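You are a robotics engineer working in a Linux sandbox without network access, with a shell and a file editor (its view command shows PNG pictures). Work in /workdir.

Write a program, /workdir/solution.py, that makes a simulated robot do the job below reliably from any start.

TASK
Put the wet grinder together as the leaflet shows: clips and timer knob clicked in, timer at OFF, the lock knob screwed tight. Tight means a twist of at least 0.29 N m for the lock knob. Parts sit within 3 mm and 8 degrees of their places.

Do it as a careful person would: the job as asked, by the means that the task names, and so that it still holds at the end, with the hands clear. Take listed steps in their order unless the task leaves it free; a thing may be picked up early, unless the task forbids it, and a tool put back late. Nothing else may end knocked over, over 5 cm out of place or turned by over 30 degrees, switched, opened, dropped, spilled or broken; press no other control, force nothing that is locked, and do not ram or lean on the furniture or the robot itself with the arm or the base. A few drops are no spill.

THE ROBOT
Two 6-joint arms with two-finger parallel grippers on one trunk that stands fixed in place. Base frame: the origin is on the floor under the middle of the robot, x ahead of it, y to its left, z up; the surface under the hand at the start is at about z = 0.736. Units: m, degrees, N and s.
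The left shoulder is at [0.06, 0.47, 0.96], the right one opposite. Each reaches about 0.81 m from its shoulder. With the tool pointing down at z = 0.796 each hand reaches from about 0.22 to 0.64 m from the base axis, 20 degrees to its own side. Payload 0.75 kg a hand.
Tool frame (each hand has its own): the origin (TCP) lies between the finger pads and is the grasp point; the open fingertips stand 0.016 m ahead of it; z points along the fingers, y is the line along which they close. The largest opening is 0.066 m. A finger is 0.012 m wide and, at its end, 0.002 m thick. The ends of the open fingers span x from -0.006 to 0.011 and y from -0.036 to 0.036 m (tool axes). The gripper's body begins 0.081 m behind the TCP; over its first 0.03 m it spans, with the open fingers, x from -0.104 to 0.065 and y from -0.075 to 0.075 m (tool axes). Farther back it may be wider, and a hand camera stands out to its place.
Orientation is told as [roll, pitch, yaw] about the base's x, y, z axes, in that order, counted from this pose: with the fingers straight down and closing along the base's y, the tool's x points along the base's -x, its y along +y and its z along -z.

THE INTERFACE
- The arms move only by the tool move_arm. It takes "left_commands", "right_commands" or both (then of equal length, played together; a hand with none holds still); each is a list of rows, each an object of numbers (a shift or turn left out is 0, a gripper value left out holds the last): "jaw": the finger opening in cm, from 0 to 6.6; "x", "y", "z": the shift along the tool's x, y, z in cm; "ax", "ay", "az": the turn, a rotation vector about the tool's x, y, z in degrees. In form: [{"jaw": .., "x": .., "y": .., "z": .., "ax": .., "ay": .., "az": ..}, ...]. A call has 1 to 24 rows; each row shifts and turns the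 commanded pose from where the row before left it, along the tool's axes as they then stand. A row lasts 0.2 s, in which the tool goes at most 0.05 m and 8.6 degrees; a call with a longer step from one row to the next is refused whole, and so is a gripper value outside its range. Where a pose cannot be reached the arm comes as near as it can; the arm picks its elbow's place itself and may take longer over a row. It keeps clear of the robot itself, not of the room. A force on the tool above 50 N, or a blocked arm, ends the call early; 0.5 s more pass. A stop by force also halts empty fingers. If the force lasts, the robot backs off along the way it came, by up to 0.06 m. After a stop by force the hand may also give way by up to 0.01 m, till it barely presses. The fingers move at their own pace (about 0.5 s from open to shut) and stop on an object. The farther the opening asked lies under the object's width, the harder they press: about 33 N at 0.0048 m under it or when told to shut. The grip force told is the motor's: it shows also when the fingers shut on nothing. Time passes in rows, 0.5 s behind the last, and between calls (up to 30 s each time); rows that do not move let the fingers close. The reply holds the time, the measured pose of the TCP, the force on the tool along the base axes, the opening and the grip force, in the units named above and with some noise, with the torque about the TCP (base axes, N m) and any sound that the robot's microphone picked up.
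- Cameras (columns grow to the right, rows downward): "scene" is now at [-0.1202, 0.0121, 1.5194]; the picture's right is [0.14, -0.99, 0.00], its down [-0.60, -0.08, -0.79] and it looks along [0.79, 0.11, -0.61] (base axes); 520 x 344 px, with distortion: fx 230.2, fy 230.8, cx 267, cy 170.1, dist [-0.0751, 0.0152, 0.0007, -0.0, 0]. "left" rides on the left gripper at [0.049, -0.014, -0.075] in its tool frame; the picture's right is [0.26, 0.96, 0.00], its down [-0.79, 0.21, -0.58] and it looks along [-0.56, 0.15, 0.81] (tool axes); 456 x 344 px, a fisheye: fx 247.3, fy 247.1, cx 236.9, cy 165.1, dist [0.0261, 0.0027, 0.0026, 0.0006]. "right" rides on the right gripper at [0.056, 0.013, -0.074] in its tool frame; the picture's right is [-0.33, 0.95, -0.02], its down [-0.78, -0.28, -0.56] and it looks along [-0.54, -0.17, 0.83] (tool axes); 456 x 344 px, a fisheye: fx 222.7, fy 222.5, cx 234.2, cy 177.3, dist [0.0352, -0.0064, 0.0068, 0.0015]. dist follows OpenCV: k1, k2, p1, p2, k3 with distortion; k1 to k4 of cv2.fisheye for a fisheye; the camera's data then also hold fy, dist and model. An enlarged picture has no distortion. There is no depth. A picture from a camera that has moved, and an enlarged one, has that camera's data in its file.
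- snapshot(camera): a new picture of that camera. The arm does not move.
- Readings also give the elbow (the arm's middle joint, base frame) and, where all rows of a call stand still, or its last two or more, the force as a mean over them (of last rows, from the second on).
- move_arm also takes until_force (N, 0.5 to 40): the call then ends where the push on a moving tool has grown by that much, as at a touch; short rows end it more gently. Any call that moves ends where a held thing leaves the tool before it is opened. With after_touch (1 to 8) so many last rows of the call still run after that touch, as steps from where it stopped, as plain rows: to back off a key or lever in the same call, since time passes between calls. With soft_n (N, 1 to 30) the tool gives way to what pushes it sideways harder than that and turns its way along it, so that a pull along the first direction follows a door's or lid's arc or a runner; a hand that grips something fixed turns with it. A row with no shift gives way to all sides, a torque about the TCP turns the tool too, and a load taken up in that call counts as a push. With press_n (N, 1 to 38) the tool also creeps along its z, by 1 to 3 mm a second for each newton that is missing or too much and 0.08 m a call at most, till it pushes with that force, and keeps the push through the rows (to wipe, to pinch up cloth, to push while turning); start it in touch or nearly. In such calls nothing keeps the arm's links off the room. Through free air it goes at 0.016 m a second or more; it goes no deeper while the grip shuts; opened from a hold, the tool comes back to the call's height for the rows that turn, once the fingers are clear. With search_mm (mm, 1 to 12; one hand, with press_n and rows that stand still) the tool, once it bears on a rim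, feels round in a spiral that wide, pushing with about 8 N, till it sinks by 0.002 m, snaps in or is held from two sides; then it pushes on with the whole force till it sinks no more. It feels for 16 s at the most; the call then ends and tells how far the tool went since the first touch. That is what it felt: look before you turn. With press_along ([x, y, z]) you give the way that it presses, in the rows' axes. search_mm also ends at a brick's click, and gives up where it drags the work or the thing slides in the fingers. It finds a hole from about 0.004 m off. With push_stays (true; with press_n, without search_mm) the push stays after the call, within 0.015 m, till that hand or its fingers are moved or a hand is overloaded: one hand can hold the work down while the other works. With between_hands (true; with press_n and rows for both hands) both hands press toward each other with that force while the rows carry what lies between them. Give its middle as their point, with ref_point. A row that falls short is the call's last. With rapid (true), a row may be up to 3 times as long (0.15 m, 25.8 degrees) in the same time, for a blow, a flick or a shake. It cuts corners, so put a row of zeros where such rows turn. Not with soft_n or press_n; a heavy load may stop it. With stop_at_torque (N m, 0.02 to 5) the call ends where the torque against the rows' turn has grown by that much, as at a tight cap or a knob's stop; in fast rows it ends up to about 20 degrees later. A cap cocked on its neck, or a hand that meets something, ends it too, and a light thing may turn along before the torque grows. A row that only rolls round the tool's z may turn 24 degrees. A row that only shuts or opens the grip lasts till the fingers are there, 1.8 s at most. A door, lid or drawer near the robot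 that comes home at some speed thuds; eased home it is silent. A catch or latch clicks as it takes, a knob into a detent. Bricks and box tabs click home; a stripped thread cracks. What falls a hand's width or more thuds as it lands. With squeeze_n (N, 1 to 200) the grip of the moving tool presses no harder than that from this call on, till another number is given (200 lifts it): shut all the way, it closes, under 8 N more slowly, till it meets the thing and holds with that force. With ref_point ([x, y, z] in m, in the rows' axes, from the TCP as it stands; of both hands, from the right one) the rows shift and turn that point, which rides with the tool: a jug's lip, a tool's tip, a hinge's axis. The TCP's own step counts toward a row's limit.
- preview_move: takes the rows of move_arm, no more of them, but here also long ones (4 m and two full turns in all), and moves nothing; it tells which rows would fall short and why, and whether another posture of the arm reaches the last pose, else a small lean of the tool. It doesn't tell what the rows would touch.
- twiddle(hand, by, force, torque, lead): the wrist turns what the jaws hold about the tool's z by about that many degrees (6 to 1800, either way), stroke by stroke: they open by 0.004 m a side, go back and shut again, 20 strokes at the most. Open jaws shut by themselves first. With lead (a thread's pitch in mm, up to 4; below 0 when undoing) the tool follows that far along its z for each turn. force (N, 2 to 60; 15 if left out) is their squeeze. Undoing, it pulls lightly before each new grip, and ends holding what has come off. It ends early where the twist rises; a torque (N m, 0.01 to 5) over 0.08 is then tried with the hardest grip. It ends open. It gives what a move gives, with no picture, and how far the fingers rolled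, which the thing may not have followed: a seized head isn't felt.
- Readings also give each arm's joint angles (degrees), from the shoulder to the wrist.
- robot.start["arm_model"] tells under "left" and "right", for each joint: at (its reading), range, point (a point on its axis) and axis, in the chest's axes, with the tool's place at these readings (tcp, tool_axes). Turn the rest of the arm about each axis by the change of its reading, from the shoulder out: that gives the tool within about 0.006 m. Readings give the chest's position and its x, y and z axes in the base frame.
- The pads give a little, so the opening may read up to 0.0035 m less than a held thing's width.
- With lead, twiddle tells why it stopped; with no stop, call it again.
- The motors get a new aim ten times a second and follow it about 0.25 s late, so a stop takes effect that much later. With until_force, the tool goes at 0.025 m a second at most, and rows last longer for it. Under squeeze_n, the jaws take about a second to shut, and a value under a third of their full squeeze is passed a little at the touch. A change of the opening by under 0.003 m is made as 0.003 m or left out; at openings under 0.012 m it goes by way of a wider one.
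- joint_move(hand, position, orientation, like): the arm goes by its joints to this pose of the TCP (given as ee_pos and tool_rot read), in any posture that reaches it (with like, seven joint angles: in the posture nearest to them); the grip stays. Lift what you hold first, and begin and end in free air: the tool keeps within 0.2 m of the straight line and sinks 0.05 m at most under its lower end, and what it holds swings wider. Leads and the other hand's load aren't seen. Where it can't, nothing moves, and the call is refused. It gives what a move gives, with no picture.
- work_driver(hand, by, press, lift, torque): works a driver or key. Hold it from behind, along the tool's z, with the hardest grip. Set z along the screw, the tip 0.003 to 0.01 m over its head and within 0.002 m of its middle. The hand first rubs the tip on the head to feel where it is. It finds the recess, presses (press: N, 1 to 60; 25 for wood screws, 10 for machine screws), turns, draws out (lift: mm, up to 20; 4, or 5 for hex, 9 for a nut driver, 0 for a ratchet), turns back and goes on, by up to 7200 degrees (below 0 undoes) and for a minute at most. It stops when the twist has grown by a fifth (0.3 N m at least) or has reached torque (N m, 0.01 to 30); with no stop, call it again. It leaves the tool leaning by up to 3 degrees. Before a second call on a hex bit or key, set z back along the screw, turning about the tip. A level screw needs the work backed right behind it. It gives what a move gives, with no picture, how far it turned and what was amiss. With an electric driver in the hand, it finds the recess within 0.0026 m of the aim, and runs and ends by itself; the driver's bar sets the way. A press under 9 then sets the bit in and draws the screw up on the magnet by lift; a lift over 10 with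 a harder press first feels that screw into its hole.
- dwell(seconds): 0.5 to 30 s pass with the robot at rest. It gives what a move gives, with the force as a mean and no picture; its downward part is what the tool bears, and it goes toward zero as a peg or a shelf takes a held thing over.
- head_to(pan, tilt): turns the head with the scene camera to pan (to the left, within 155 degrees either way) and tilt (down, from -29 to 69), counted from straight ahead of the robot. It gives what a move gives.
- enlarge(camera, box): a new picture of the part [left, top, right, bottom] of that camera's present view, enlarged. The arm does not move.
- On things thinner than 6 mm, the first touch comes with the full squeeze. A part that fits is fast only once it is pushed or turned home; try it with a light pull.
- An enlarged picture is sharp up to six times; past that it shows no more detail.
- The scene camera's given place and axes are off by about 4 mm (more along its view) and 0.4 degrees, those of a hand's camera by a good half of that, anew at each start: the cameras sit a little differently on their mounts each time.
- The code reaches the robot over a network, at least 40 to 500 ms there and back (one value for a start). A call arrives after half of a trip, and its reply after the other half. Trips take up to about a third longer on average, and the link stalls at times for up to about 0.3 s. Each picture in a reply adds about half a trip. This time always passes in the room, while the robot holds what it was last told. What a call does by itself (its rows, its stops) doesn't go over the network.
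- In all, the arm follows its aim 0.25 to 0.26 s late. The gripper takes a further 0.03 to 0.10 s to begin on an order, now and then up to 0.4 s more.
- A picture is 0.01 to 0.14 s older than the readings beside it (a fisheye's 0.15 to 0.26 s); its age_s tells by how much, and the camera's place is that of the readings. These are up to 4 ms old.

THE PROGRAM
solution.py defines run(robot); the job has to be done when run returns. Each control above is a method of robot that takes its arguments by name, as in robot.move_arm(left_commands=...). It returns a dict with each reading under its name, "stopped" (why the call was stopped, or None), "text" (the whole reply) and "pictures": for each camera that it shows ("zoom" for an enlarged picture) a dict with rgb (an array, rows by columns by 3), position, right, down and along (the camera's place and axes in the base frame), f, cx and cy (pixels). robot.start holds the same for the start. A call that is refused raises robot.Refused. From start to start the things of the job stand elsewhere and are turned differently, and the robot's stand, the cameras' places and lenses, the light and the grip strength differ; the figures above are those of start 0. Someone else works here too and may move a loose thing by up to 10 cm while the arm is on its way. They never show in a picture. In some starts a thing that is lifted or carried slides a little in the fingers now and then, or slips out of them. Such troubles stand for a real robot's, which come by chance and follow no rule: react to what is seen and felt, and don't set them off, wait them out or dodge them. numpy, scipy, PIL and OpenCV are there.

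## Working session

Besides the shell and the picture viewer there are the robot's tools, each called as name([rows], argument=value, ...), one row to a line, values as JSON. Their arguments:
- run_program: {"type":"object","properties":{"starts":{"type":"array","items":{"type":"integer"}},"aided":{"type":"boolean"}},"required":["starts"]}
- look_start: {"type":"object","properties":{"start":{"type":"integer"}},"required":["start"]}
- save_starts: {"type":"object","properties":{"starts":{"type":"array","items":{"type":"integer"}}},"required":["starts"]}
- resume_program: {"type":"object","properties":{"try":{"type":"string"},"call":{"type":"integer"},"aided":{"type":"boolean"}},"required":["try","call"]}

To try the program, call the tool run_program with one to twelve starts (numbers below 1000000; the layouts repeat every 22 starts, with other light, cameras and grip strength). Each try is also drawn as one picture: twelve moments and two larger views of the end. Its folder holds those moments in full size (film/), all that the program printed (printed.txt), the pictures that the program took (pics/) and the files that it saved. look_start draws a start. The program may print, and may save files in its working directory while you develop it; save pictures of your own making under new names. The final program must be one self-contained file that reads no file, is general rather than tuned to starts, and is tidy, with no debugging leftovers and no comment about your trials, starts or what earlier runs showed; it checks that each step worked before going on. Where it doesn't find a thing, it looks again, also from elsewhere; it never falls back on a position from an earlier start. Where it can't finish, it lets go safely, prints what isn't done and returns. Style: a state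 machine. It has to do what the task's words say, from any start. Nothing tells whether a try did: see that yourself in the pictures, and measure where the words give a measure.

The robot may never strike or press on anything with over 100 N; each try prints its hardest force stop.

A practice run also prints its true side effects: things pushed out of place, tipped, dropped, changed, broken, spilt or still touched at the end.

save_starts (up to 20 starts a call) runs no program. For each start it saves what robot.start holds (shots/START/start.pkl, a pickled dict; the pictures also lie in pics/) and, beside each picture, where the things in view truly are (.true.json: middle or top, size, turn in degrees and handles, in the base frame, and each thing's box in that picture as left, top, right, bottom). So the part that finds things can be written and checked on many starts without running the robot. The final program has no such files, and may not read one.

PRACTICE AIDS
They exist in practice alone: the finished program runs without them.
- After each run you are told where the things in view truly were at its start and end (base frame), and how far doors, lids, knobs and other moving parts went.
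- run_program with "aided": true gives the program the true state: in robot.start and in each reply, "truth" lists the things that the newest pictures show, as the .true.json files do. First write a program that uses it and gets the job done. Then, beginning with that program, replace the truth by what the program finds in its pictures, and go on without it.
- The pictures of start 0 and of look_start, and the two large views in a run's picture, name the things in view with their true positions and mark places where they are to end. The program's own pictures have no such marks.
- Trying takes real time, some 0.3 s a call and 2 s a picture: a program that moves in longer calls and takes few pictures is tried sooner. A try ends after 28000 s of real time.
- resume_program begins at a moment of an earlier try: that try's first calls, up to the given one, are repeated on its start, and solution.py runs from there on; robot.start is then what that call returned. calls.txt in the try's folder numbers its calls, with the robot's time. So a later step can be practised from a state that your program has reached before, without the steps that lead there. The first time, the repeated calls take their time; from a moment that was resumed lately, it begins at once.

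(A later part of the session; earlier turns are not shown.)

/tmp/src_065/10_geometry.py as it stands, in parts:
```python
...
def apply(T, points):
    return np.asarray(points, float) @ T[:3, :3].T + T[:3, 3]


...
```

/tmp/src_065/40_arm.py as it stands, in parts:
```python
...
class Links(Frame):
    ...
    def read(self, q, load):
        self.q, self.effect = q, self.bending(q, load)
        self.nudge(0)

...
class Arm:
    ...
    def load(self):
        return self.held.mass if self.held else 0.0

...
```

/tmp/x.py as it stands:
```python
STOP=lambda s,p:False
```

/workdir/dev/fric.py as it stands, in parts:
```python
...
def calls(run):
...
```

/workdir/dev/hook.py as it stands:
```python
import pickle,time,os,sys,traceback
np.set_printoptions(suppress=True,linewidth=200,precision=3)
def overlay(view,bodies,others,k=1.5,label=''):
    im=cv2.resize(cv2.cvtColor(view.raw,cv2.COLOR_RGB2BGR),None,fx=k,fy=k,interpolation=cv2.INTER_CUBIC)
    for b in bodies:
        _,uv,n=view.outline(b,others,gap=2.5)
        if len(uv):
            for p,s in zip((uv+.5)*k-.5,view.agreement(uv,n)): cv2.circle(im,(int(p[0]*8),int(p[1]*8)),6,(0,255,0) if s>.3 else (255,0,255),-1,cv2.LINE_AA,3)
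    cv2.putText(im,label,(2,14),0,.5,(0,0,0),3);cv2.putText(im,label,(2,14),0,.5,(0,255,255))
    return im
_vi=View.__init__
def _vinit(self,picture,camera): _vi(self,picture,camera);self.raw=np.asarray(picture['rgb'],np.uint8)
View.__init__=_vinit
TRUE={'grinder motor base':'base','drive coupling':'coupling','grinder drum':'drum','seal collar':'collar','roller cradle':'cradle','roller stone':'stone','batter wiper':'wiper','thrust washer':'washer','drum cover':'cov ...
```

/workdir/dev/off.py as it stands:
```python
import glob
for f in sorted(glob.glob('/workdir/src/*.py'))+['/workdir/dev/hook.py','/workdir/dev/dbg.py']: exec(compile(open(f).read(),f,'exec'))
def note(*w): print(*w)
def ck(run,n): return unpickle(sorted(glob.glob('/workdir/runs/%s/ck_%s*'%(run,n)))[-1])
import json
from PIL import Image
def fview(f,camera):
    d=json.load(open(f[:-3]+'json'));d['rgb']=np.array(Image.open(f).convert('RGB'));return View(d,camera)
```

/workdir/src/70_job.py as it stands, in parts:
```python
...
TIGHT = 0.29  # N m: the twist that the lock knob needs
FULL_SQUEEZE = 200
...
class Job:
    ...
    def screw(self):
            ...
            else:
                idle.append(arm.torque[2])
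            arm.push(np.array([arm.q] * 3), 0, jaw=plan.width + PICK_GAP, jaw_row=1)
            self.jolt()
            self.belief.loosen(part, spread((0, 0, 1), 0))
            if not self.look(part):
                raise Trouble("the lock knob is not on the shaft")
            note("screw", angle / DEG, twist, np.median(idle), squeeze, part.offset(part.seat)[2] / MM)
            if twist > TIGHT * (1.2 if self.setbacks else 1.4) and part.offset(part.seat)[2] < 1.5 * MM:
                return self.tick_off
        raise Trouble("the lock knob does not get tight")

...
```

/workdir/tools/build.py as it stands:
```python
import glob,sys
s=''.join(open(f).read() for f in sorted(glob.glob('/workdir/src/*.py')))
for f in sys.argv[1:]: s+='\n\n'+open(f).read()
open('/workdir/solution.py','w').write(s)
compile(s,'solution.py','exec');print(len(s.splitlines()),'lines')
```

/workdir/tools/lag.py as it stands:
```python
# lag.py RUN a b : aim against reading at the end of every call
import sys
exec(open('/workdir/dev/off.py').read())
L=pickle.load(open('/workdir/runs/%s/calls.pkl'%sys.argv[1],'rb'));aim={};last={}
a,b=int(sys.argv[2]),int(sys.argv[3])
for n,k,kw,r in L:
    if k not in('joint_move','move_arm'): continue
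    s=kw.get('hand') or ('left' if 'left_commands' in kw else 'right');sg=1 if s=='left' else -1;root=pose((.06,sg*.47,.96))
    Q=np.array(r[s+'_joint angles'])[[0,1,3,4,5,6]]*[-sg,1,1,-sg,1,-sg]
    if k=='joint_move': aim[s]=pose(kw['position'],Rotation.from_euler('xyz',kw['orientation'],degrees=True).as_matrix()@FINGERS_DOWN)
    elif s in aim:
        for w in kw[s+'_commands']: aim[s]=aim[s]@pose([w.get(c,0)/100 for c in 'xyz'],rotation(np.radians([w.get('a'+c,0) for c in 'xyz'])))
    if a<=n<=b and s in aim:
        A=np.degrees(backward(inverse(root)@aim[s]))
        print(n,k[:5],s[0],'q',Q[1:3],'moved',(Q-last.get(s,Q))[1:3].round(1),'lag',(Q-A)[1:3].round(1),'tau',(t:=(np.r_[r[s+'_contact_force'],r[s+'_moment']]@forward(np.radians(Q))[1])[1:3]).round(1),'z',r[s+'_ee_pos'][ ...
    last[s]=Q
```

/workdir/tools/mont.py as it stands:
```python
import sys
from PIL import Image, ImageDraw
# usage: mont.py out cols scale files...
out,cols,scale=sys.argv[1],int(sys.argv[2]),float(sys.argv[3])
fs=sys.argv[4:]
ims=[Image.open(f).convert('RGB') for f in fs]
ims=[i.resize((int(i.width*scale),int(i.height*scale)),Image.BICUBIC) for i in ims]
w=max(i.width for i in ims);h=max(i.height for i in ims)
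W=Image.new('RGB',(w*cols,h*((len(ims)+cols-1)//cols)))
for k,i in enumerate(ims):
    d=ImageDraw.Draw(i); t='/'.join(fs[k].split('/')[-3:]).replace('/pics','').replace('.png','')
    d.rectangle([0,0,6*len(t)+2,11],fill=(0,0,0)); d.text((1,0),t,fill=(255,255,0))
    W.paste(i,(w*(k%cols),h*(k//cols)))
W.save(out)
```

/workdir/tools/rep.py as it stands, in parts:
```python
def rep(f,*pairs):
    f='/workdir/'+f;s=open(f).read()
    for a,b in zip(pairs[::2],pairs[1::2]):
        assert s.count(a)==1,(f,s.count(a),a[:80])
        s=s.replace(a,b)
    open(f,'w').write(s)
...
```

```bash
cd /workdir && grep -E "screw|seated|clicked" runs/071_start79/log.txt | grep -v "==" | cut -c1-150; ls runs/071_start79 | grep -v -E "^(v|w|ck_)[0-9]"; sed -n 1,199p src/20_models.py | grep -n -i -E -A14 "def (stone|cradle)"
```

```text
64 100s seated coupling True [-0.201, -0.006, -0.185, 0.294, -0.088, -0.109]
90 163s seated drum True [-0.545, 0.21, -0.003, 0.346, -0.009, 0.134]
113 201s seated collar True [-0.679, -0.491, -0.029, -0.098, 0.127, 0.091]
128 229s seated cradle True [-1.1, -0.9, 0.0, 0.3, 0.2, 0.1]
147 278s seated stone True [0.848, -0.049, 0.003, 0.002, -0.139, 0.604]
167 317s seated stone True [-0.4, -0.9, -0.1, -0.0, -0.2, -0.1]
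206 391s seated clip True [0.7, 0.2, 0.1, 0.1, 0.0, -0.9]
226 423s clicked False True [0.4, -0.8, 1.4, 0.2, 0.1, -0.3]
247 459s clicked True True [0.0, -0.4, 0.6, -0.1, 2.1, 0.1]
300 553s seated clip True [-0.8, 0.8, 2.2, 0.1, -0.1, 0.9]
318 582s clicked False True [-0.3, 0.2, 1.7, -0.4, -0.2, -0.1]
345 623s clicked True True [-0.1, 0.1, 0.9, 0.7, -2.1, 0.0]
369 667s seated wiper True [-0.358, 0.08, 0.009, 0.157, 0.377, 0.044]
387 699s seated wiper True [-0.2, -0.5, 0.0, -0.1, 0.4, 1.2]
426 769s seated sleeve True [-0.1, -1.4, -0.0, -0.1, 0.2, 0.0]
441 797s seated washer True [0.148, -0.114, -0.021, -0.151, -0.033, -0.009]
458 830s seated lock knob True [-0.8, -1.0, 3.9, -0.1, -0.0, 0.3]
466 850s screw -150.0 -0.002 0.291 18 5.7
472 866s screw -150.0 -0.021 0.29 18 5.1
478 881s screw -150.0 -0.02 0.28 18 4.7
484 897s screw -150.0 -0.01 0.27 18 4.3
490 912s screw -150.0 -0.01 0.27 18 3.8
496 927s screw -150.0 -0.03 0.27 18 3.3
502 943s screw -150.0 -0.06 0.27 18 2.8
508 958s screw -150.0 0.0 0.27 18 2.4
514 973s screw -150.0 -0.04 0.27 18 1.7
520 989s screw -150.0 0.02 0.27 18 1.2
526 1004s screw -150.0 0.06 0.27 18 0.749
532 1016s screw -75.0 -0.05 0.27 18 0.549
538 1027s screw -75.0 0.02 0.27 18 0.195
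544 1038s screw -75.0 0.27 0.27 23.4 0.193
549 1046s screw -40.0 0.34 0.27 30.4 0.247
554 1053s screw -40.0 0.4 0.27 39.5 0.185
559 1061s screw -40.0 0.36 0.27 51.4 0.12
564 1069s screw -40.0 0.38 0.27 66.8 0.155
569 1077s screw -40.0 0.34 0.27 86.9 0.196
574 1085s screw -40.0 0.36 0.27 112.9 0.191
579 1092s screw -40.0 0.36 0.27 146.8 0.208
584 1100s screw -40.0 0.46 0.27 190.9 0.17
602 1131s seated cover True [0.282, -0.189, 0.174, 0.134, 0.288, 0.017]
642 1195s seated timer knob True [-1.0, -0.9, -0.1, -0.4, -0.1, 2.4]
calls.pkl
calls.txt
film
film.png
log.txt
pics
printed.txt
solution.py
start.pkl
52:def cradle_shape():
53-    solids = [box(-14.5, 14.5, -14.5, 14.5, 38, 43.5), Round(43.5, 63, 12.6, bore=6.2)]
54-    for s in (-1, 1):
55-        y = s * 45.2
56-        solids += [box(-76, 76, s * 30.2, s * 35.2, 0, 6.9), box(-11.6, 11.6, s * 35.2, s * 55.8, 0, 6.9),
57-                   loft((6.9, -5.8, 5.8, y - 3.9, y + 3.9), (30.6, -5.8, 5.8, y - 3.9, y + 3.9),
58-                        (32.3, -5.1, 5.1, y - 3.1, y + 3.1))]
59-        for x0, x1, top in ((s * 70.3, s * 76, 37.8), (s * 14.5, s * 20.2, 43.5)):
60-            prong = [(5.4, 6.9), (5.4, top - 4), (6.6, top), (13.5, top), (18.9, 6.9)]
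61-            solids += [box(x0, x1, -30.2, 30.2, 0, 6.9), box(x0, x1, -5.4, 5.4, 6.9, 12.8)]
62-            solids += [Block([(x, t * y, z) for x in (x0, x1) for y, z in prong]) for t in (-1, 1)]
63-    return Shape(*solids)
64-
65-
66:def stone_shape():
67-    return Shape(Round(-19.8, 19.8, 27.9, axes=ACROSS), Round(-22.1, -19.8, 25.6, 27.9, axes=ACROSS),
68-                 Round(19.8, 22.1, 27.9, 25.6, axes=ACROSS), Round(-30, 30, 4.8, axes=ACROSS))
69-
70-
71-def clip_shape():
72-    return Shape(box(-4.6, 4.6, -12.4, 12.4, 11.6, 22.8),
73-                 loft((0, -2.4, 2.4, -4.1, 4.1), (1.5, -2.4, 2.4, -5, 5), (11.6, -2.4, 2.4, -5, 5)))
74-
75-
76-def wiper_shape():
77-    return Shape(box(-8.1, -4.1, -10, 10, 0, 42.1), box(4.1, 8.1, -10, 10, 0, 42.1),
78-                 box(-4.1, 4.1, -10, -6.1, 0, 42.1), box(-4.1, 4.1, 6.1, 10, 0, 42.1),
79-                 box(8.1, 42, -1.7, 1.7, 0, 33.9), box(8.1, 24, -7.5, 7.5, 0, 2.5))
80-
```

```bash
cd /workdir && awk '$1>=76 && $1<=112' runs/071_start80/log.txt | cut -c1-170; python tools/lag.py 071_start80 86 97 2>&1 | cut -c1-200
```

```text
79 141s   look 2 drum:0.71/382 
81 143s   look 1 drum:0.65/315 
83 146s at grip [0.465, 0.867, 0.074]
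84 147s width 23.2 24.3
85 150s == carry drum cpu 30 mem 485
90 176s == align drum cpu 30 mem 485
91 176s   look 2 base:0.93/156 
92 176s   look 1 drum:0.70/409 
92 176s align [1.0, -0.9, -1.3, 1.9, 1.5, 0.4] [-0.9, 0.1, 0.8, -0.1, -1.2, 0.2]
93 180s TROUBLE the left arm was stopped: stopped in row 12 (left hand): the arm was blocked; the commanded pose is now the measured one
93 180s == recover drum cpu 30 mem 485
94 180s   look 2 base:0.90/158 
94 180s == align drum cpu 31 mem 485
95 180s   look 2 base:0.91/158 
96 180s   look 1 drum:0.69/410 
96 180s align [11.9, -15.3, -13.3, -2.9, -2.3, 0.5] [-1.4, 0.3, 1.3, 0.0, -1.3, 0.3]
99 186s   look 1 drum:0.72/411 
99 186s align [0.4, 0.4, 1.1, -0.1, 0.2, 0.3] [-1.4, 0.3, 1.5, -0.0, -1.5, 0.5]
99 186s == insert drum cpu 31 mem 485
100 190s insert 0 [2.3, -0.1, -4.1] [4.2, -5.0, -3.3]
101 192s insert 0 [2.5, -0.4, -0.9] [7.0, -7.9, -2.4]
102 196s insert 0 [1.7, -0.3, -0.4] [2.5, -2.5, 0.6]
102 196s == release drum cpu 31 mem 485
105 199s   look 2 base:0.53/144 drum:0.67/201 
105 199s seated drum True [0.215, 0.282, 0.029, -0.265, 0.279, 0.12]
105 199s == choose drum cpu 32 mem 485
105 199s == tick_off drum cpu 32 mem 485
105 199s == look_round collar cpu 32 mem 485
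108 205s   look 2 base:0.80/195 
110 205s == choose collar cpu 32 mem 485
110 205s plan collar right 0.397 20.2 False 0.0
110 205s == pick collar cpu 33 mem 485
112 211s   look 9 coll:0.91/113 crad:0.46/58 
86 move_ l q [  8.  102.3] moved [-13.3 -10.2] lag [4.4 1.7] tau [11.5  8.8] z 0.9654 w 0.0232 
87 move_ l q [11.9 82.1] moved [  3.9 -20.2] lag [1.6 1.6] tau [ 8.6 12.6] z 1.0413 w 0.0232 
88 move_ l q [19.4 61.6] moved [  7.5 -20.5] lag [5.4 1.8] tau [12.4  7.6] z 1.0909 w 0.0232 
89 move_ l q [25.6 54.2] moved [ 6.2 -7.4] lag [1.8 0.6] tau [4.2 3.6] z 1.0791 w 0.0232 
90 move_ l q [32.3 55.9] moved [6.7 1.7] lag [1.8 0.7] tau [2.7 1. ] z 1.0127 w 0.0232 
93 move_ l q [33.  50.5] moved [ 0.7 -5.4] lag [0.3 1. ] tau [3.5 1.5] z 1.0258 w 0.0232 STOP
97 joint l q [33.1 50.6] moved [0.1 0.1] lag [3.6 1.3] tau [10.   7.9] z 1.0244 w 0.0232 
```

```bash
cd /workdir && python - <<'E'
import pickle,numpy as np
np.set_printoptions(suppress=True,linewidth=200,precision=3)
C=pickle.load(open('runs/071_start79/calls.pkl','rb'))
for n,k,kw,r in C:
    if 533<=n<=586 and k=='move_arm':
        s='left' if 'left_commands' in kw else 'right'
        print(n,s[0],len(kw[s+'_commands']),kw.get('squeeze_n') and round(kw['squeeze_n']),r[s+'_tool_rot'],r[s+'_moment'],r[s+'_contact_force'],r[s+'_gripper_width'],r[s+'_grip_force'],r['stopped'] and r['stopped'][:40],[l for l in r['text'].splitlines() if 'heard' in l])
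E
sed -n 80,199p src/20_models.py | grep -n -A12 "def lock"; grep -n "stone\|lock" src/20_models.py | cut -c1-200; d=runs/071_start79; python tools/mont.py /tmp/m.png 3 0.7 $d/v538.jpg $d/v544.jpg $d/v554.jpg $d/v564.jpg $d/v574.jpg $d/v584.jpg
```

```text
533 r 13 None [2.7, -36.5, 48.0] [-0.36, 0.19, 0.03] [10.1, 15.7, 0.9] 0.0531 0.0 None []
534 r 2 None [1.5, -36.0, 48.8] [0.27, -0.14, 0.02] [-8.6, -13.5, -3.8] 0.0531 0.1 None []
535 r 1 18 [1.1, -35.7, 48.9] [0.09, 0.03, 0.04] [-5.1, -10.4, 0.0] 0.0397 16.1 None []
536 r 13 None [1.2, -34.3, -26.0] [0.49, -0.27, 0.29] [-8.9, -22.4, -1.3] 0.0397 16.0 None []
537 r 3 None [1.2, -34.3, -26.1] [-0.26, 0.01, -0.13] [9.0, 18.5, 4.0] 0.0536 0.0 None []
539 r 13 None [2.3, -36.5, 47.9] [-0.3, 0.14, -0.02] [10.2, 15.5, 1.0] 0.0536 0.1 None []
540 r 2 None [1.1, -36.0, 48.8] [0.32, -0.09, -0.07] [-8.7, -13.7, -2.9] 0.0536 0.1 None []
541 r 1 18 [0.7, -35.6, 49.2] [-0.05, 0.07, 0.05] [-6.1, -10.5, -0.6] 0.0394 15.6 None []
542 r 13 None [0.6, -34.2, -24.4] [0.24, -0.02, 0.54] [-9.3, -23.1, 0.0] 0.0397 17.5 None []
543 r 3 None [0.7, -33.9, -24.6] [-0.33, 0.04, -0.15] [8.0, 16.6, 4.2] 0.0536 0.0 None []
545 r 8 None [2.9, -35.8, 12.9] [-0.28, 0.03, -0.18] [8.2, 18.4, 0.3] 0.0536 0.0 None []
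546 r 1 23 [3.0, -35.7, 13.1] [0.5, 0.09, 0.31] [5.6, 7.8, 0.0] 0.0391 22.0 None []
547 r 8 None [0.4, -35.0, -24.0] [0.26, -0.02, 0.61] [-9.9, -23.9, -0.7] 0.0394 20.1 None []
548 r 3 None [0.4, -34.5, -24.3] [0.26, -0.04, 0.18] [-0.2, -1.4, -3.2] 0.0534 0.1 None []
550 r 8 None [2.8, -35.8, 13.2] [-0.28, 0.02, -0.22] [8.5, 18.7, 1.4] 0.0534 0.2 None []
551 r 1 30 [3.0, -35.9, 13.3] [-0.5, 0.05, -0.3] [6.8, 15.9, 0.8] 0.0391 32.5 None []
552 r 8 None [0.6, -34.9, -23.6] [0.31, -0.09, 0.67] [-9.5, -22.0, -0.9] 0.0389 32.9 None []
553 r 3 None [0.3, -34.6, -23.6] [0.23, -0.23, 0.15] [-6.6, -14.5, -6.5] 0.0539 0.1 None []
555 r 8 None [2.8, -35.9, 13.3] [-0.27, 0.02, -0.16] [9.4, 18.0, 0.8] 0.0539 0.0 None []
556 r 1 40 [3.0, -35.9, 13.4] [0.46, -0.19, 0.27] [2.9, 1.0, -1.9] 0.0391 32.6 None []
557 r 8 None [0.6, -35.0, -24.0] [0.39, 0.03, 0.63] [-10.9, -23.6, -0.2] 0.0389 32.4 None []
558 r 3 None [0.5, -34.5, -24.1] [0.3, 0.0, 0.2] [-0.1, -2.7, -3.3] 0.0539 0.1 None []
560 r 8 None [2.7, -36.0, 13.4] [-0.27, 0.0, -0.16] [8.5, 18.3, 1.4] 0.0539 0.1 None []
561 r 1 51 [2.9, -36.1, 13.5] [-0.58, 0.14, -0.41] [8.5, 17.7, 2.2] 0.0389 33.2 None []
562 r 8 None [1.0, -35.2, -24.3] [0.49, 0.08, 0.65] [-8.3, -21.9, 0.3] 0.0389 32.9 None []
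563 r 3 None [0.7, -34.8, -24.1] [-0.3, 0.0, -0.18] [8.8, 19.1, 3.7] 0.0539 0.0 None []
565 r 8 None [2.7, -36.0, 13.3] [-0.28, 0.02, -0.13] [8.1, 17.9, 0.4] 0.0539 0.0 None []
566 r 1 67 [2.8, -35.8, 13.4] [0.44, 0.0, 0.2] [5.5, 9.0, -0.4] 0.0389 33.6 None []
567 r 8 None [0.3, -34.8, -24.5] [0.44, -0.17, 0.61] [-11.8, -24.8, -0.1] 0.0391 33.2 None []
568 r 3 None [0.0, -34.5, -24.6] [0.2, -0.18, 0.16] [-6.4, -14.7, -6.4] 0.0531 0.1 None []
570 r 8 None [2.6, -36.0, 13.3] [-0.29, 0.03, -0.16] [8.3, 17.7, 0.8] 0.0531 0.1 None []
571 r 1 87 [2.7, -35.9, 13.5] [-0.46, 0.22, -0.26] [8.7, 17.4, 1.3] 0.0389 32.9 None []
572 r 8 None [0.6, -35.0, -24.8] [0.55, -0.05, 0.63] [-10.4, -25.6, 0.3] 0.0391 33.4 None []
573 r 3 None [0.3, -34.7, -24.9] [0.18, -0.17, 0.16] [-6.7, -13.7, -7.8] 0.0531 0.0 None []
575 r 8 None [2.6, -35.9, 13.4] [-0.27, 0.05, -0.16] [8.9, 18.7, 1.1] 0.0531 0.0 None []
576 r 1 113 [2.7, -36.0, 13.5] [-0.66, 0.22, -0.36] [9.4, 18.5, 1.4] 0.0389 32.6 None []
577 r 8 None [0.6, -34.8, -24.6] [0.54, -0.11, 0.63] [-10.3, -24.6, -0.3] 0.0391 33.0 None []
578 r 3 None [0.3, -34.5, -24.7] [0.23, -0.22, 0.14] [-0.5, -1.4, -3.2] 0.0531 0.0 None []
580 r 8 None [2.4, -36.1, 13.6] [-0.29, 0.05, -0.16] [8.4, 17.7, 0.5] 0.0531 0.0 None []
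581 r 1 147 [2.6, -36.0, 13.5] [-0.48, 0.19, -0.25] [8.9, 16.9, 1.9] 0.0389 33.1 None []
582 r 8 None [0.3, -34.9, -24.1] [0.4, -0.14, 0.73] [-11.0, -26.5, -1.0] 0.0394 33.2 None []
583 r 3 None [0.3, -34.9, -24.3] [0.28, -0.1, 0.17] [-0.6, -3.5, -2.7] 0.0534 0.0 None []
585 r 18 None [1.1, -0.5, -1.4] [-0.04, -0.33, -0.06] [10.0, 2.8, 4.9] 0.0534 0.1 None []
3:def lock_shape():
4-    return Shape(Round(0, 14.7, 10.7), Round(14.7, 26.2, 19.6), Round(26.2, 28, 19.6, 13.8))
5-
6-
7-def cover_shape():
8-    return Shape(Round(0, 6.5, 89, bore=86, drawn=False), Round(6.5, 9, 96.2, bore=23.4), Round(9, 25, 26.5, bore=23.4))
9-
10-
11-def timer_shape():
12-    return Shape(Round(0, 10.4, 16.8), box(-15.4, 15.4, -5.3, 5.3, 10.4, 24.2), box(2.7, 13.5, -1.3, 1.3, 24.2, 24.4))
13-
14-
15-def ring_shape(radius, height):
35:ALLOWANCES = {"stone": pose((MM, 0, 0)),  # its axle has to pass the cradle's hub
36:              "clip": pose((-0.5 * MM, 0, 0)) @ about(0.012 * UP, rot_y(-3 * DEG))}  # it is to lean on its stone and not away
62:            solids += [Block([(x, t * y, z) for x in (x0, x1) for y, z in prong]) for t in (-1, 1)]
66:def stone_shape():
82:def lock_shape():
182:        Kind("stone", stone_shape(), "grey", [a @ b for a in turns(2) for b in turns(90, rot_x)],
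191:        Kind("lock knob", lock_shape(), "dark", turns(36), holds((0, 0, 20), 39.2, 45, depth=7), "base",
```

View /tmp/m.png

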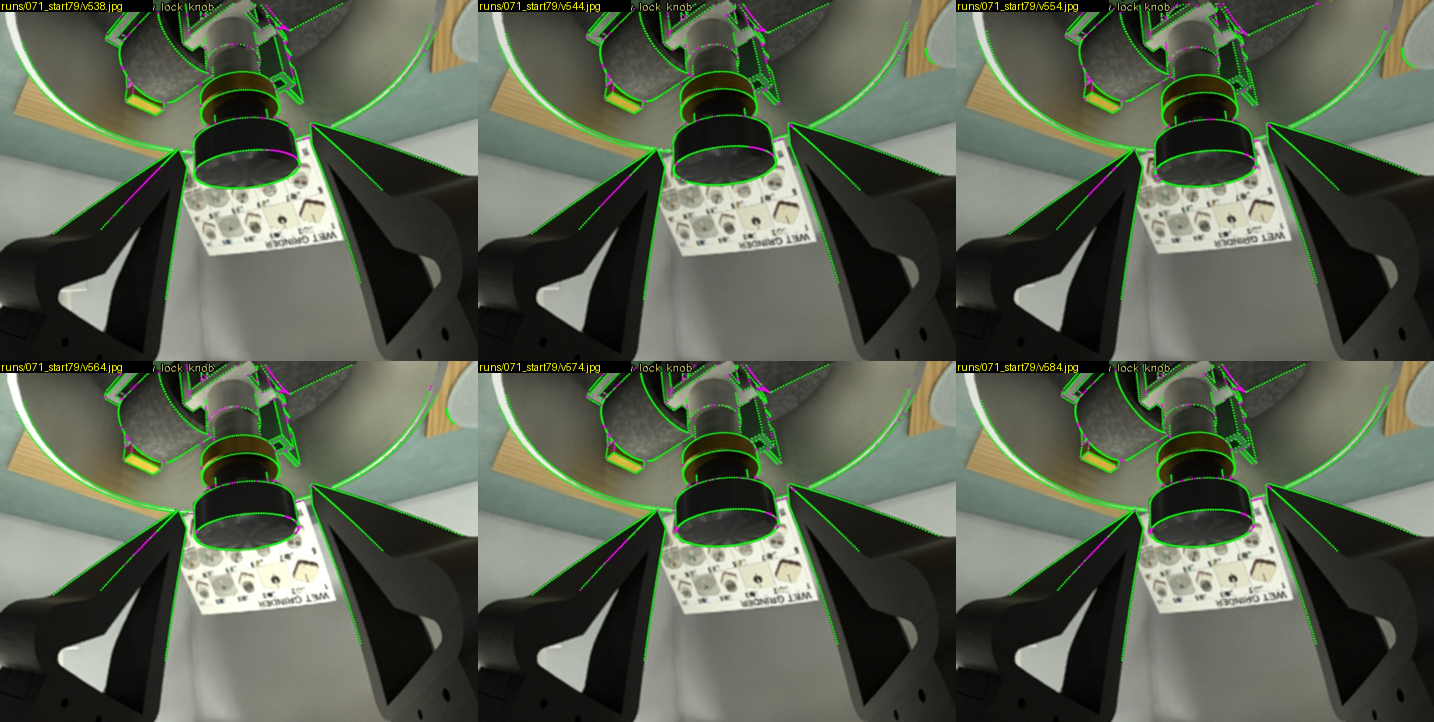

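```bash
cd /workdir && d=runs/071_start79; awk '$1>=222 && $1<=250 || $1>=316 && $1<=348' $d/log.txt | cut -c1-130; ls $d/v{16,2[0-9],3[0-4]}?.jpg | sed 's/.*v//;s/.jpg//' | tr '\n' ' '; grep -n "def steadying" -A14 src/60_planner.py
```

```text
222 420s press 27 [-0.3, -2.4, -3.5] [-2.8, -4.3, 19.8]
223 421s press 32 [-0.5, -3.9, -3.7] [12.8, 19.7, 32.4]
226 423s   look 9 base:0.79/146 crad:0.64/450 ston:0.35/127 clip:0.69/82 
226 423s clicked False True [0.4, -0.8, 1.4, 0.2, 0.1, -0.3]
226 423s == choose clip cpu 83 mem 485
226 423s == click clip cpu 83 mem 485
226 423s == steady_cradle clip cpu 83 mem 485
226 423s == turn_cradle clip cpu 83 mem 485
226 423s stroke right -73.2 -73.2 10.4
228 430s   look 8 base:0.41/69 crad:0.69/759 ston:0.38/314 clip:0.75/68 slee:-0.11/25 
229 432s at grip [0.207, -0.511, 0.055]
230 433s width 23.5 25.5
234 438s   look 12 base:0.45/71 crad:0.66/765 ston:0.25/209 clip:0.63/68 clip:0.36/8 slee:-0.10/28 
234 438s turned 2.9
234 438s == choose clip cpu 85 mem 485
234 438s == click clip cpu 85 mem 485
234 438s == steady_cradle clip cpu 85 mem 485
236 443s   look 9 base:0.63/141 crad:0.70/659 ston:0.08/223 clip:0.68/43 slee:0.00/20 
239 448s == click clip cpu 86 mem 485
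241 452s   look 6 base:0.73/45 crad:0.72/565 clip:0.72/56 
243 456s SOUND ['heard: snap']
244 457s press 14 [1.3, 1.3, -0.6] [15.8, -16.3, 16.8]
247 459s   look 6 base:0.65/30 crad:0.73/606 clip:0.74/54 
247 459s clicked True True [0.0, -0.4, 0.6, -0.1, 2.1, 0.1]
318 582s   look 8 base:0.72/232 crad:0.68/481 clip:0.61/99 
318 582s clicked False True [-0.3, 0.2, 1.7, -0.4, -0.2, -0.1]
318 582s == choose clip cpu 113 mem 485
318 582s == click clip cpu 113 mem 485
318 582s == steady_cradle clip cpu 113 mem 485
318 582s == turn_cradle clip cpu 113 mem 485
318 582s stroke right -28.6 -28.6 9.7
320 587s   look 9 base:0.34/72 crad:0.72/810 clip:0.66/68 slee:-0.07/25 
321 590s at grip [1.0, -0.4, 0.8]
322 591s width 24.4 25.5
326 595s   look 8 base:0.43/70 crad:0.68/791 clip:0.67/67 
326 595s turned 3.7
326 595s == choose clip cpu 114 mem 485
326 595s == click clip cpu 114 mem 485
326 595s == steady_cradle clip cpu 114 mem 485
330 604s   look 9 base:0.69/169 crad:0.74/634 clip:0.63/32 wipe:0.39/36 wipe:0.24/29 
334 610s == click clip cpu 115 mem 485
336 614s   look 8 base:0.81/31 crad:0.61/346 clip:0.77/55 
339 618s press 14 [-0.7, -0.4, -1.1] [6.3, 7.2, 13.5]
340 619s press 21 [-1.3, -1.0, -1.6] [-2.6, -1.9, 13.7]
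341 620s press 27 [-2.3, -0.5, -2.7] [10.8, 12.3, 24.9]
342 621s SOUND ['heard: snap']
342 621s press 32 [-2.7, -1.1, -3.9] [12.8, 13.8, 28.4]
345 623s   look 8 base:0.73/26 crad:0.63/238 clip:0.78/56 
345 623s clicked True True [-0.1, 0.1, 0.9, 0.7, -2.1, 0.0]
167 169 201 202 206 209 216 226 228 234 236 241 247 252 255 261 262 267 270 276 278 286 287 289 290 295 296 300 302 308 318 320 326 330 336 345 263:    def steadying(self, arm, stone):
264-        """The pose in which shut fingertips rest on a stone's outer end, leaning away from the other hand."""
265-        outward = unit((stone.at - self.scene.cradle.at) * FLAT)
266-        R = rotation(25 * DEG * np.cross(UP, outward)) @ rot_z(heading_of(outward) - arm.sign * np.pi / 2) @ FINGERS_DOWN
267-        return pose(stone.at + stone.scale * (14 * outward + 28 * UP) * MM - R @ FINGERTIP, R)
268-
269-    @staticmethod
270-    def cheapest(plans, complaint):
271-        best = min(plans, key=lambda plan: plan.cost)
272-        if np.isinf(best.cost):
273-            raise Trouble(complaint)
274-        return best
275-
276-    # drawing things nearer
277-
```

```bash
cd /workdir && d=runs/071_start79; python tools/mont.py /tmp/m.png 3 0.8 $d/v201.jpg $d/v228.jpg $d/v295.jpg $d/v320.jpg $d/v330.jpg $d/$(cd $d; ls v36*.jpg | head -1)
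```

```text
(no output)
```

View /tmp/m.png

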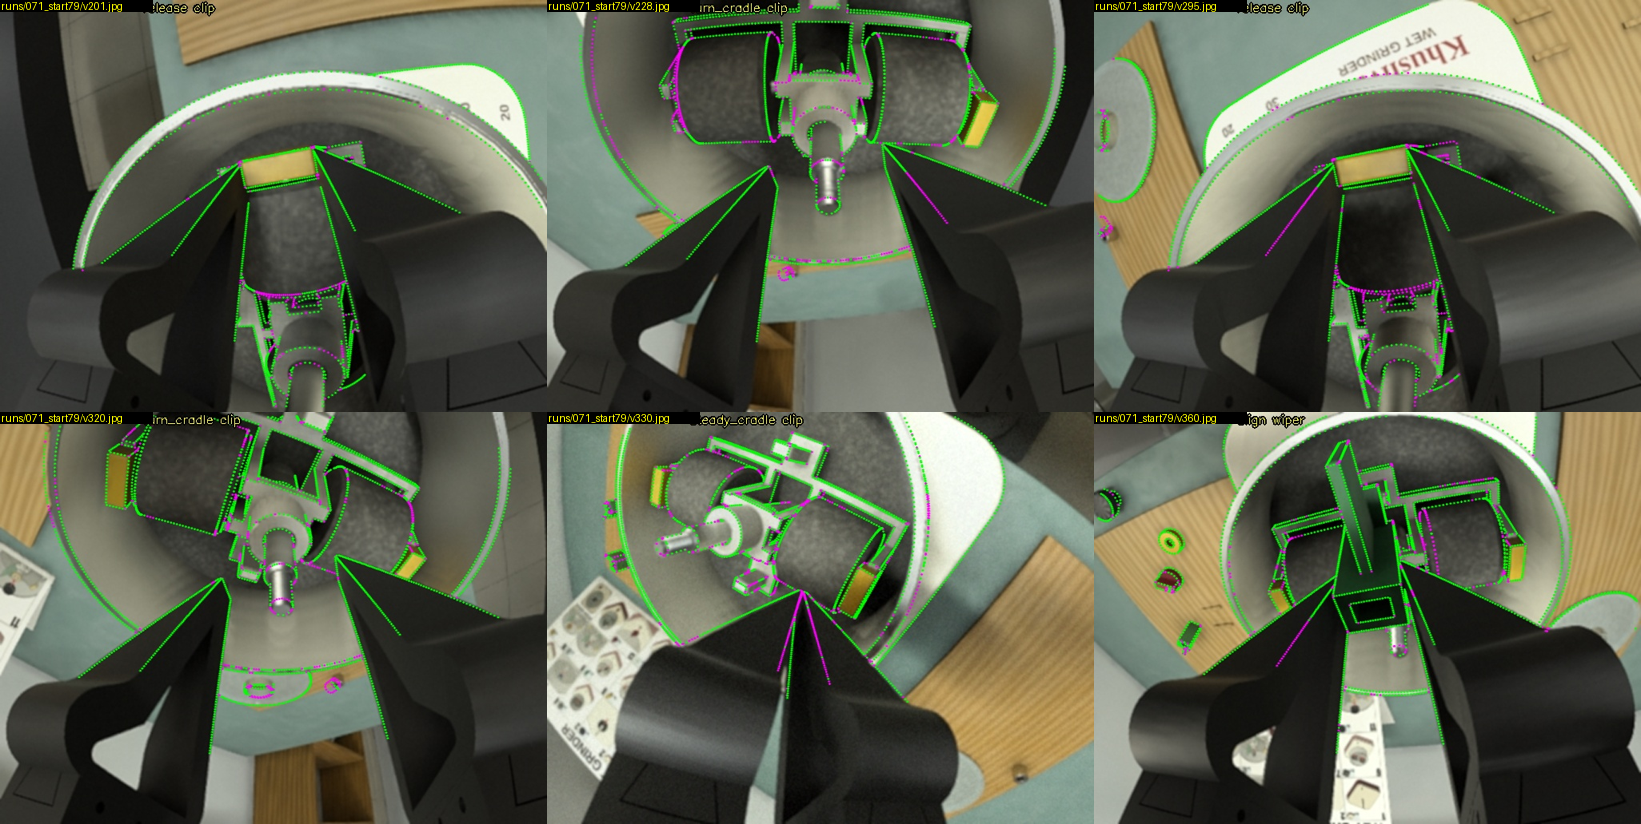

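```bash
cd /workdir && cat > /tmp/st.py <<'E'
import pickle,numpy as np,glob,re,sys
from scipy.spatial.transform import Rotation
np.set_printoptions(suppress=True,linewidth=200,precision=1)
for d in sorted(glob.glob('runs/0[4-9]*')):
    try: L=open(d+'/log.txt').read().splitlines();C={c[0]:c for c in pickle.load(open(d+'/calls.pkl','rb'))}
    except Exception: continue
    st=[l.split() for l in L if '==' in l]
    for a,b in zip(st,st[1:]):
        if a[3]=='steady_cradle' and b[3]=='click':
            n=int(b[0])
            if n not in C: continue
            s='left' if 'left_commands' in C[n][2] else 'right'
            sg=1 if s=='left' else -1
            def tip(r): return np.array(r[s+'_ee_pos'])+Rotation.from_euler('xyz',r[s+'_tool_rot'],degrees=True).apply([0,0,-.016])
            p0=tip(C[n-1][3]);out=[]
            for k in range(n,n+14):
                if k in C and s+'_ee_pos' in C[k][3]:
                    v=(tip(C[k][3])-p0)*1000
                    if v[2]>8: break
                    t='(%.1f %.1f %.1f)'%(v[0],sg*v[1],v[2])
                    if not out or out[-1]!=t and C[k][1]=='move_arm': out.append(t)
            print(d[5:],n,s,' '.join(out))
E
python /tmp/st.py | cut -c1-220; grep -h snug runs/071_start79/log.txt; grep -hE "^(21[0-9]|22[0-3]|31[0-7]) .*press" runs/071_start79/log.txt
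```

```text
054_start26 264 left (-0.5 0.2 -0.3) (-0.8 0.3 -0.8) (-0.8 0.4 -0.8) (-1.1 -0.1 -0.2) (-1.3 -0.0 -0.2) (-1.3 -0.0 -0.0) (-1.3 -0.0 0.1) (-1.4 -0.4 0.9) (-1.3 -0.5 1.1) (-1.6 0.3 0.4) (-1.7 0.8 -0.2)
054_start26 288 left (-0.4 1.1 -0.6) (-0.6 1.2 -0.7) (-0.8 1.0 -0.4) (-0.6 1.2 -0.1) (-0.3 1.2 -0.2) (-0.2 1.2 0.0) (-0.2 0.9 0.8) (-0.2 0.8 1.3)
054_start26 415 left (-0.7 0.8 -0.8) (-1.2 1.0 -1.2) (-1.1 1.1 -1.2) (-1.3 0.6 -0.5) (-1.3 0.5 -0.3) (-1.3 0.5 -0.1) (-1.3 0.3 0.1) (-1.5 0.3 0.8) (-1.4 0.3 0.9) (-2.0 -0.1 1.1)
055_start26 267 left (-0.6 0.6 -0.8) (-0.9 0.7 -1.1) (-1.2 0.3 -0.7) (-1.2 0.3 -0.6) (-1.2 0.1 -0.4) (-1.2 -0.0 -0.2) (-1.2 -0.0 -0.1) (-0.9 1.0 -0.4) (-1.1 1.2 -0.7)
055_start26 334 right (-0.5 0.6 -0.7) (-1.2 0.8 -1.4) (-1.3 0.8 -1.4) (-1.3 0.7 -1.4) (-1.3 0.7 -1.3) (-1.3 0.7 -1.1) (-1.3 0.7 -0.9) (-0.9 0.8 -0.9) (-1.0 1.6 -0.9) (-1.2 1.8 -1.2) (-1.3 1.9 -1.4)
056_start16 344 right (-0.7 0.7 -0.4) (-0.8 1.0 -0.8) (-0.8 0.8 -0.7) (-0.8 0.8 -0.5) (-0.8 0.8 -0.2) (-0.8 0.8 -0.0) (-0.6 0.6 0.2) (-0.7 1.5 -0.2) (-1.0 1.8 -0.6) (-1.1 1.8 -0.8)
057_start17 353 right (-0.8 0.4 -0.9) (-1.1 0.6 -1.4) (-1.2 0.7 -1.4) (-1.3 0.2 -1.1) (-1.5 -0.1 -0.9) (-1.5 0.1 -1.0) (-1.6 0.5 -1.3) (-1.6 -0.1 -0.0)
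057_start18 370 left (0.0 0.8 -0.4) (0.0 0.9 -0.6) (-0.1 0.4 -0.3) (-0.2 0.1 -0.0) (-0.3 0.0 0.2) (-0.4 0.3 -0.0) (-0.4 1.1 -0.4) (-0.4 1.0 -0.4)
057_start18 443 left (-0.1 1.1 -0.8) (-0.3 1.4 -0.9) (-0.3 1.3 -0.9) (-0.4 0.9 -0.6) (-0.5 0.8 -0.4) (-0.5 0.8 -0.2) (-0.5 1.0 -0.4) (-0.6 1.5 -0.6) (-0.6 1.6 -0.9) (0.5 -0.4 0.8)
065_start67 321 left (-0.6 0.5 -0.3) (-1.1 0.4 -0.7) (-1.1 0.4 -0.8) (-0.9 0.3 -0.9) (-1.2 0.2 -0.7) (-1.4 -0.1 -0.5) (-1.8 0.1 -0.4) (-2.0 0.3 -0.7) (-2.1 0.3 -0.9) (-1.8 -0.7 -0.2)
065_start72 289 left (-1.0 0.8 -0.7) (-1.1 0.9 -1.1) (-1.3 0.9 -1.1) (-1.3 0.8 -1.1) (-1.1 1.0 -0.9) (-1.0 1.1 -0.7) (-1.0 1.1 -0.6) (-1.0 1.1 -0.4) (-0.9 1.2 -0.2) (-0.9 1.2 -0.1) (-1.0 1.5 -0.7) (-1.4 1.8 -1.2)
071_start79 239 right (-0.5 0.7 -0.4) (-1.0 0.9 -0.7) (-1.1 0.9 -0.9) (-1.4 0.5 -0.5) (-1.4 0.4 -0.4) (-1.4 0.6 -0.4) (-1.5 1.2 -1.0) (-1.6 1.2 -1.0) (-1.4 0.1 0.3)
071_start79 334 left (-0.1 0.2 -0.3) (-0.5 0.3 -1.2) (-0.4 0.4 -1.2) (-0.4 0.4 -1.0) (-0.4 0.4 -0.9) (-0.5 0.6 -0.7) (-0.6 0.5 -0.3) (-0.5 0.9 -0.7) (-0.6 1.1 -1.1) (-0.7 1.2 -1.4)
294 548s snug 1 0.9 [-1.0, -0.2, 0.5] [15.8, 19.9, 1.8]
220 418s press 14 [0.2, -0.8, -2.9] [4.9, 7.8, 12.1]
221 419s press 21 [-0.2, -2.1, -3.3] [9.7, 14.1, 20.9]
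222 420s press 27 [-0.3, -2.4, -3.5] [-2.8, -4.3, 19.8]
223 421s press 32 [-0.5, -3.9, -3.7] [12.8, 19.7, 32.4]
312 577s press 14 [0.7, -0.3, -3.7] [7.2, 7.5, 13.4]
313 578s press 21 [-0.2, -0.9, -4.1] [-5.9, -5.2, 13.8]
314 579s press 27 [0.0, -1.0, -4.5] [2.9, 3.2, 22.9]
315 580s press 32 [-1.2, -2.0, -4.6] [15.4, 16.2, 31.1]
```

```bash
cd /workdir && PYTHONPATH=tools python - <<'E'
from rep import rep
rep('src/70_job.py','''            if twist > TIGHT * (1.2 if self.setbacks else 1.4) and''','''            margin = 1.4 if self.setbacks < 3 and squeeze < FULL_SQUEEZE else 1.1
            if twist > margin * TIGHT and''')
E
cat > /tmp/y.py <<'E'
def run(robot):
    r=robot.snapshot(camera='scene')
    T={}
    for t in r['truth']: T.setdefault(t['name'],[]).append(t)
    c=np.array(T['roller cradle'][0]['centre'])
    for n in ('roller cradle','roller stone','axle clip','grinder drum'):
        for t in T.get(n,[]): print(n,(np.array(t['centre'])-c)*1000,t.get('size'))
E
python tools/build.py /tmp/y.py; sed -n 182,184p src/20_models.py; grep -n "^3[45][0-9]" runs/071_start79/calls.txt | sed -n 6,10p | cut -c1-100
```

```text
2737 lines
        Kind("stone", stone_shape(), "grey", [a @ b for a in turns(2) for b in turns(90, rot_x)],
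             holds((0, 0, 0), 55.8, 27, 3, depth=7), "cradle", [place(44.2, 0, 20), place(-44.2, 0, 20, 180)], 29,
             slack=10, mass=0.42),
345:345 623.5 s snapshot
346:346 627.8 s move_arm
347:347 628.6 s joint_move
348:348 629.5 s move_arm
349:349 630.9 s move_arm
```

resume_program(try="071_start79", call=352, aided=true)

```text
start 79: the program ran to its end; ended at 639 s after 1 calls; force stops 0; side effects: none; picture: runs/072_start79/film.png
truly, at the start (base frame, m): grinder motor base middle [0.513, -0.013, 0.857], turned 84.0 degrees; drive coupling middle [0.365, -0.192, 0.763], turned 116.0 degrees; grinder drum middle [0.37, 0.324, 0.802], turned 8.0 degrees; seal collar middle [0.474, -0.402, 0.762], turned -3.0 degrees; roller cradle middle [0.643, -0.262, 0.789], turned 54.0 degrees; roller stone middle [0.517, -0.218, 0.785], turned 88.0 degrees; batter wiper middle [0.625, -0.384, 0.778], turned -178.0 degrees; roller stone middle [0.514, -0.328, 0.785], turned 80.0 degrees; batter wiper middle [0.536, -0.394, 0.778], turned -137.0 degrees; pressure sleeve middle [0.56, 0.352, 0.767], turned 65.0 degrees; thrust washer middle [0.377, -0.308, 0.761], turned -108.0 degrees; drum cover middle [0.68, 0.264, 0.77], turned -109.0 degrees; axle clip middle [0.451, -0.227, 0.762], turned -119.0 degrees; axle clip middle [0.455, -0.281, 0.762], turned 116.0 degrees; lock knob middle [0.293, -0.371, 0.762], turned 75.0 degrees; timer knob middle [0.428, -0.351, 0.769], turned -34.0 degrees
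truly, at the end (base frame, m): grinder motor base middle [0.42, -0.034, 0.857], turned 87.0 degrees; drive coupling middle [0.399, -0.033, 0.836], turned 63.0 degrees; grinder drum middle [0.399, -0.033, 0.887], turned -59.0 degrees; seal collar middle [0.399, -0.033, 0.895], turned 31.0 degrees; roller cradle middle [0.399, -0.033, 0.895], turned 90.0 degrees; roller stone middle [0.398, 0.01, 0.883], turned 90.0 degrees; batter wiper middle [0.626, -0.385, 0.778], turned -178.0 degrees; roller stone middle [0.399, -0.08, 0.883], turned -90.0 degrees; batter wiper middle [0.537, -0.395, 0.778], turned -137.0 degrees; pressure sleeve middle [0.56, 0.352, 0.767], turned 65.0 degrees; thrust washer middle [0.377, -0.309, 0.761], turned -108.0 degrees; drum cover middle [0.68, 0.264, 0.77], turned -109.0 degrees; axle clip middle [0.398, 0.041, 0.902], turned -89.0 degrees; axle clip middle [0.399, -0.107, 0.902], turned 89.0 degrees; lock knob middle [0.293, -0.371, 0.762], turned 75.0 degrees; timer knob middle [0.428, -0.352, 0.769], turned -34.0 degrees
roller cradle [0. 0. 0.] [0.154, 0.113, 0.064]
roller stone [ -1.  43. -12.] [0.061, 0.056, 0.056]
roller stone [  0. -47. -12.] [0.061, 0.056, 0.056]
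axle clip [-1. 74.  7.] [0.01, 0.025, 0.023]
axle clip [  0. -74.   7.] [0.01, 0.025, 0.023]
grinder drum [ 0.  0. -8.] [0.192, 0.192, 0.089]
```

```bash
cd /workdir && python tools/build.py dev/hook.py dev/dbg.py /tmp/x.py; rm -rf /tmp/src_073; cp -r src /tmp/src_073; df -h /workdir | tail -1
```

```text
2827 lines
/dev/vda        252G   12G   70G  15% /
```

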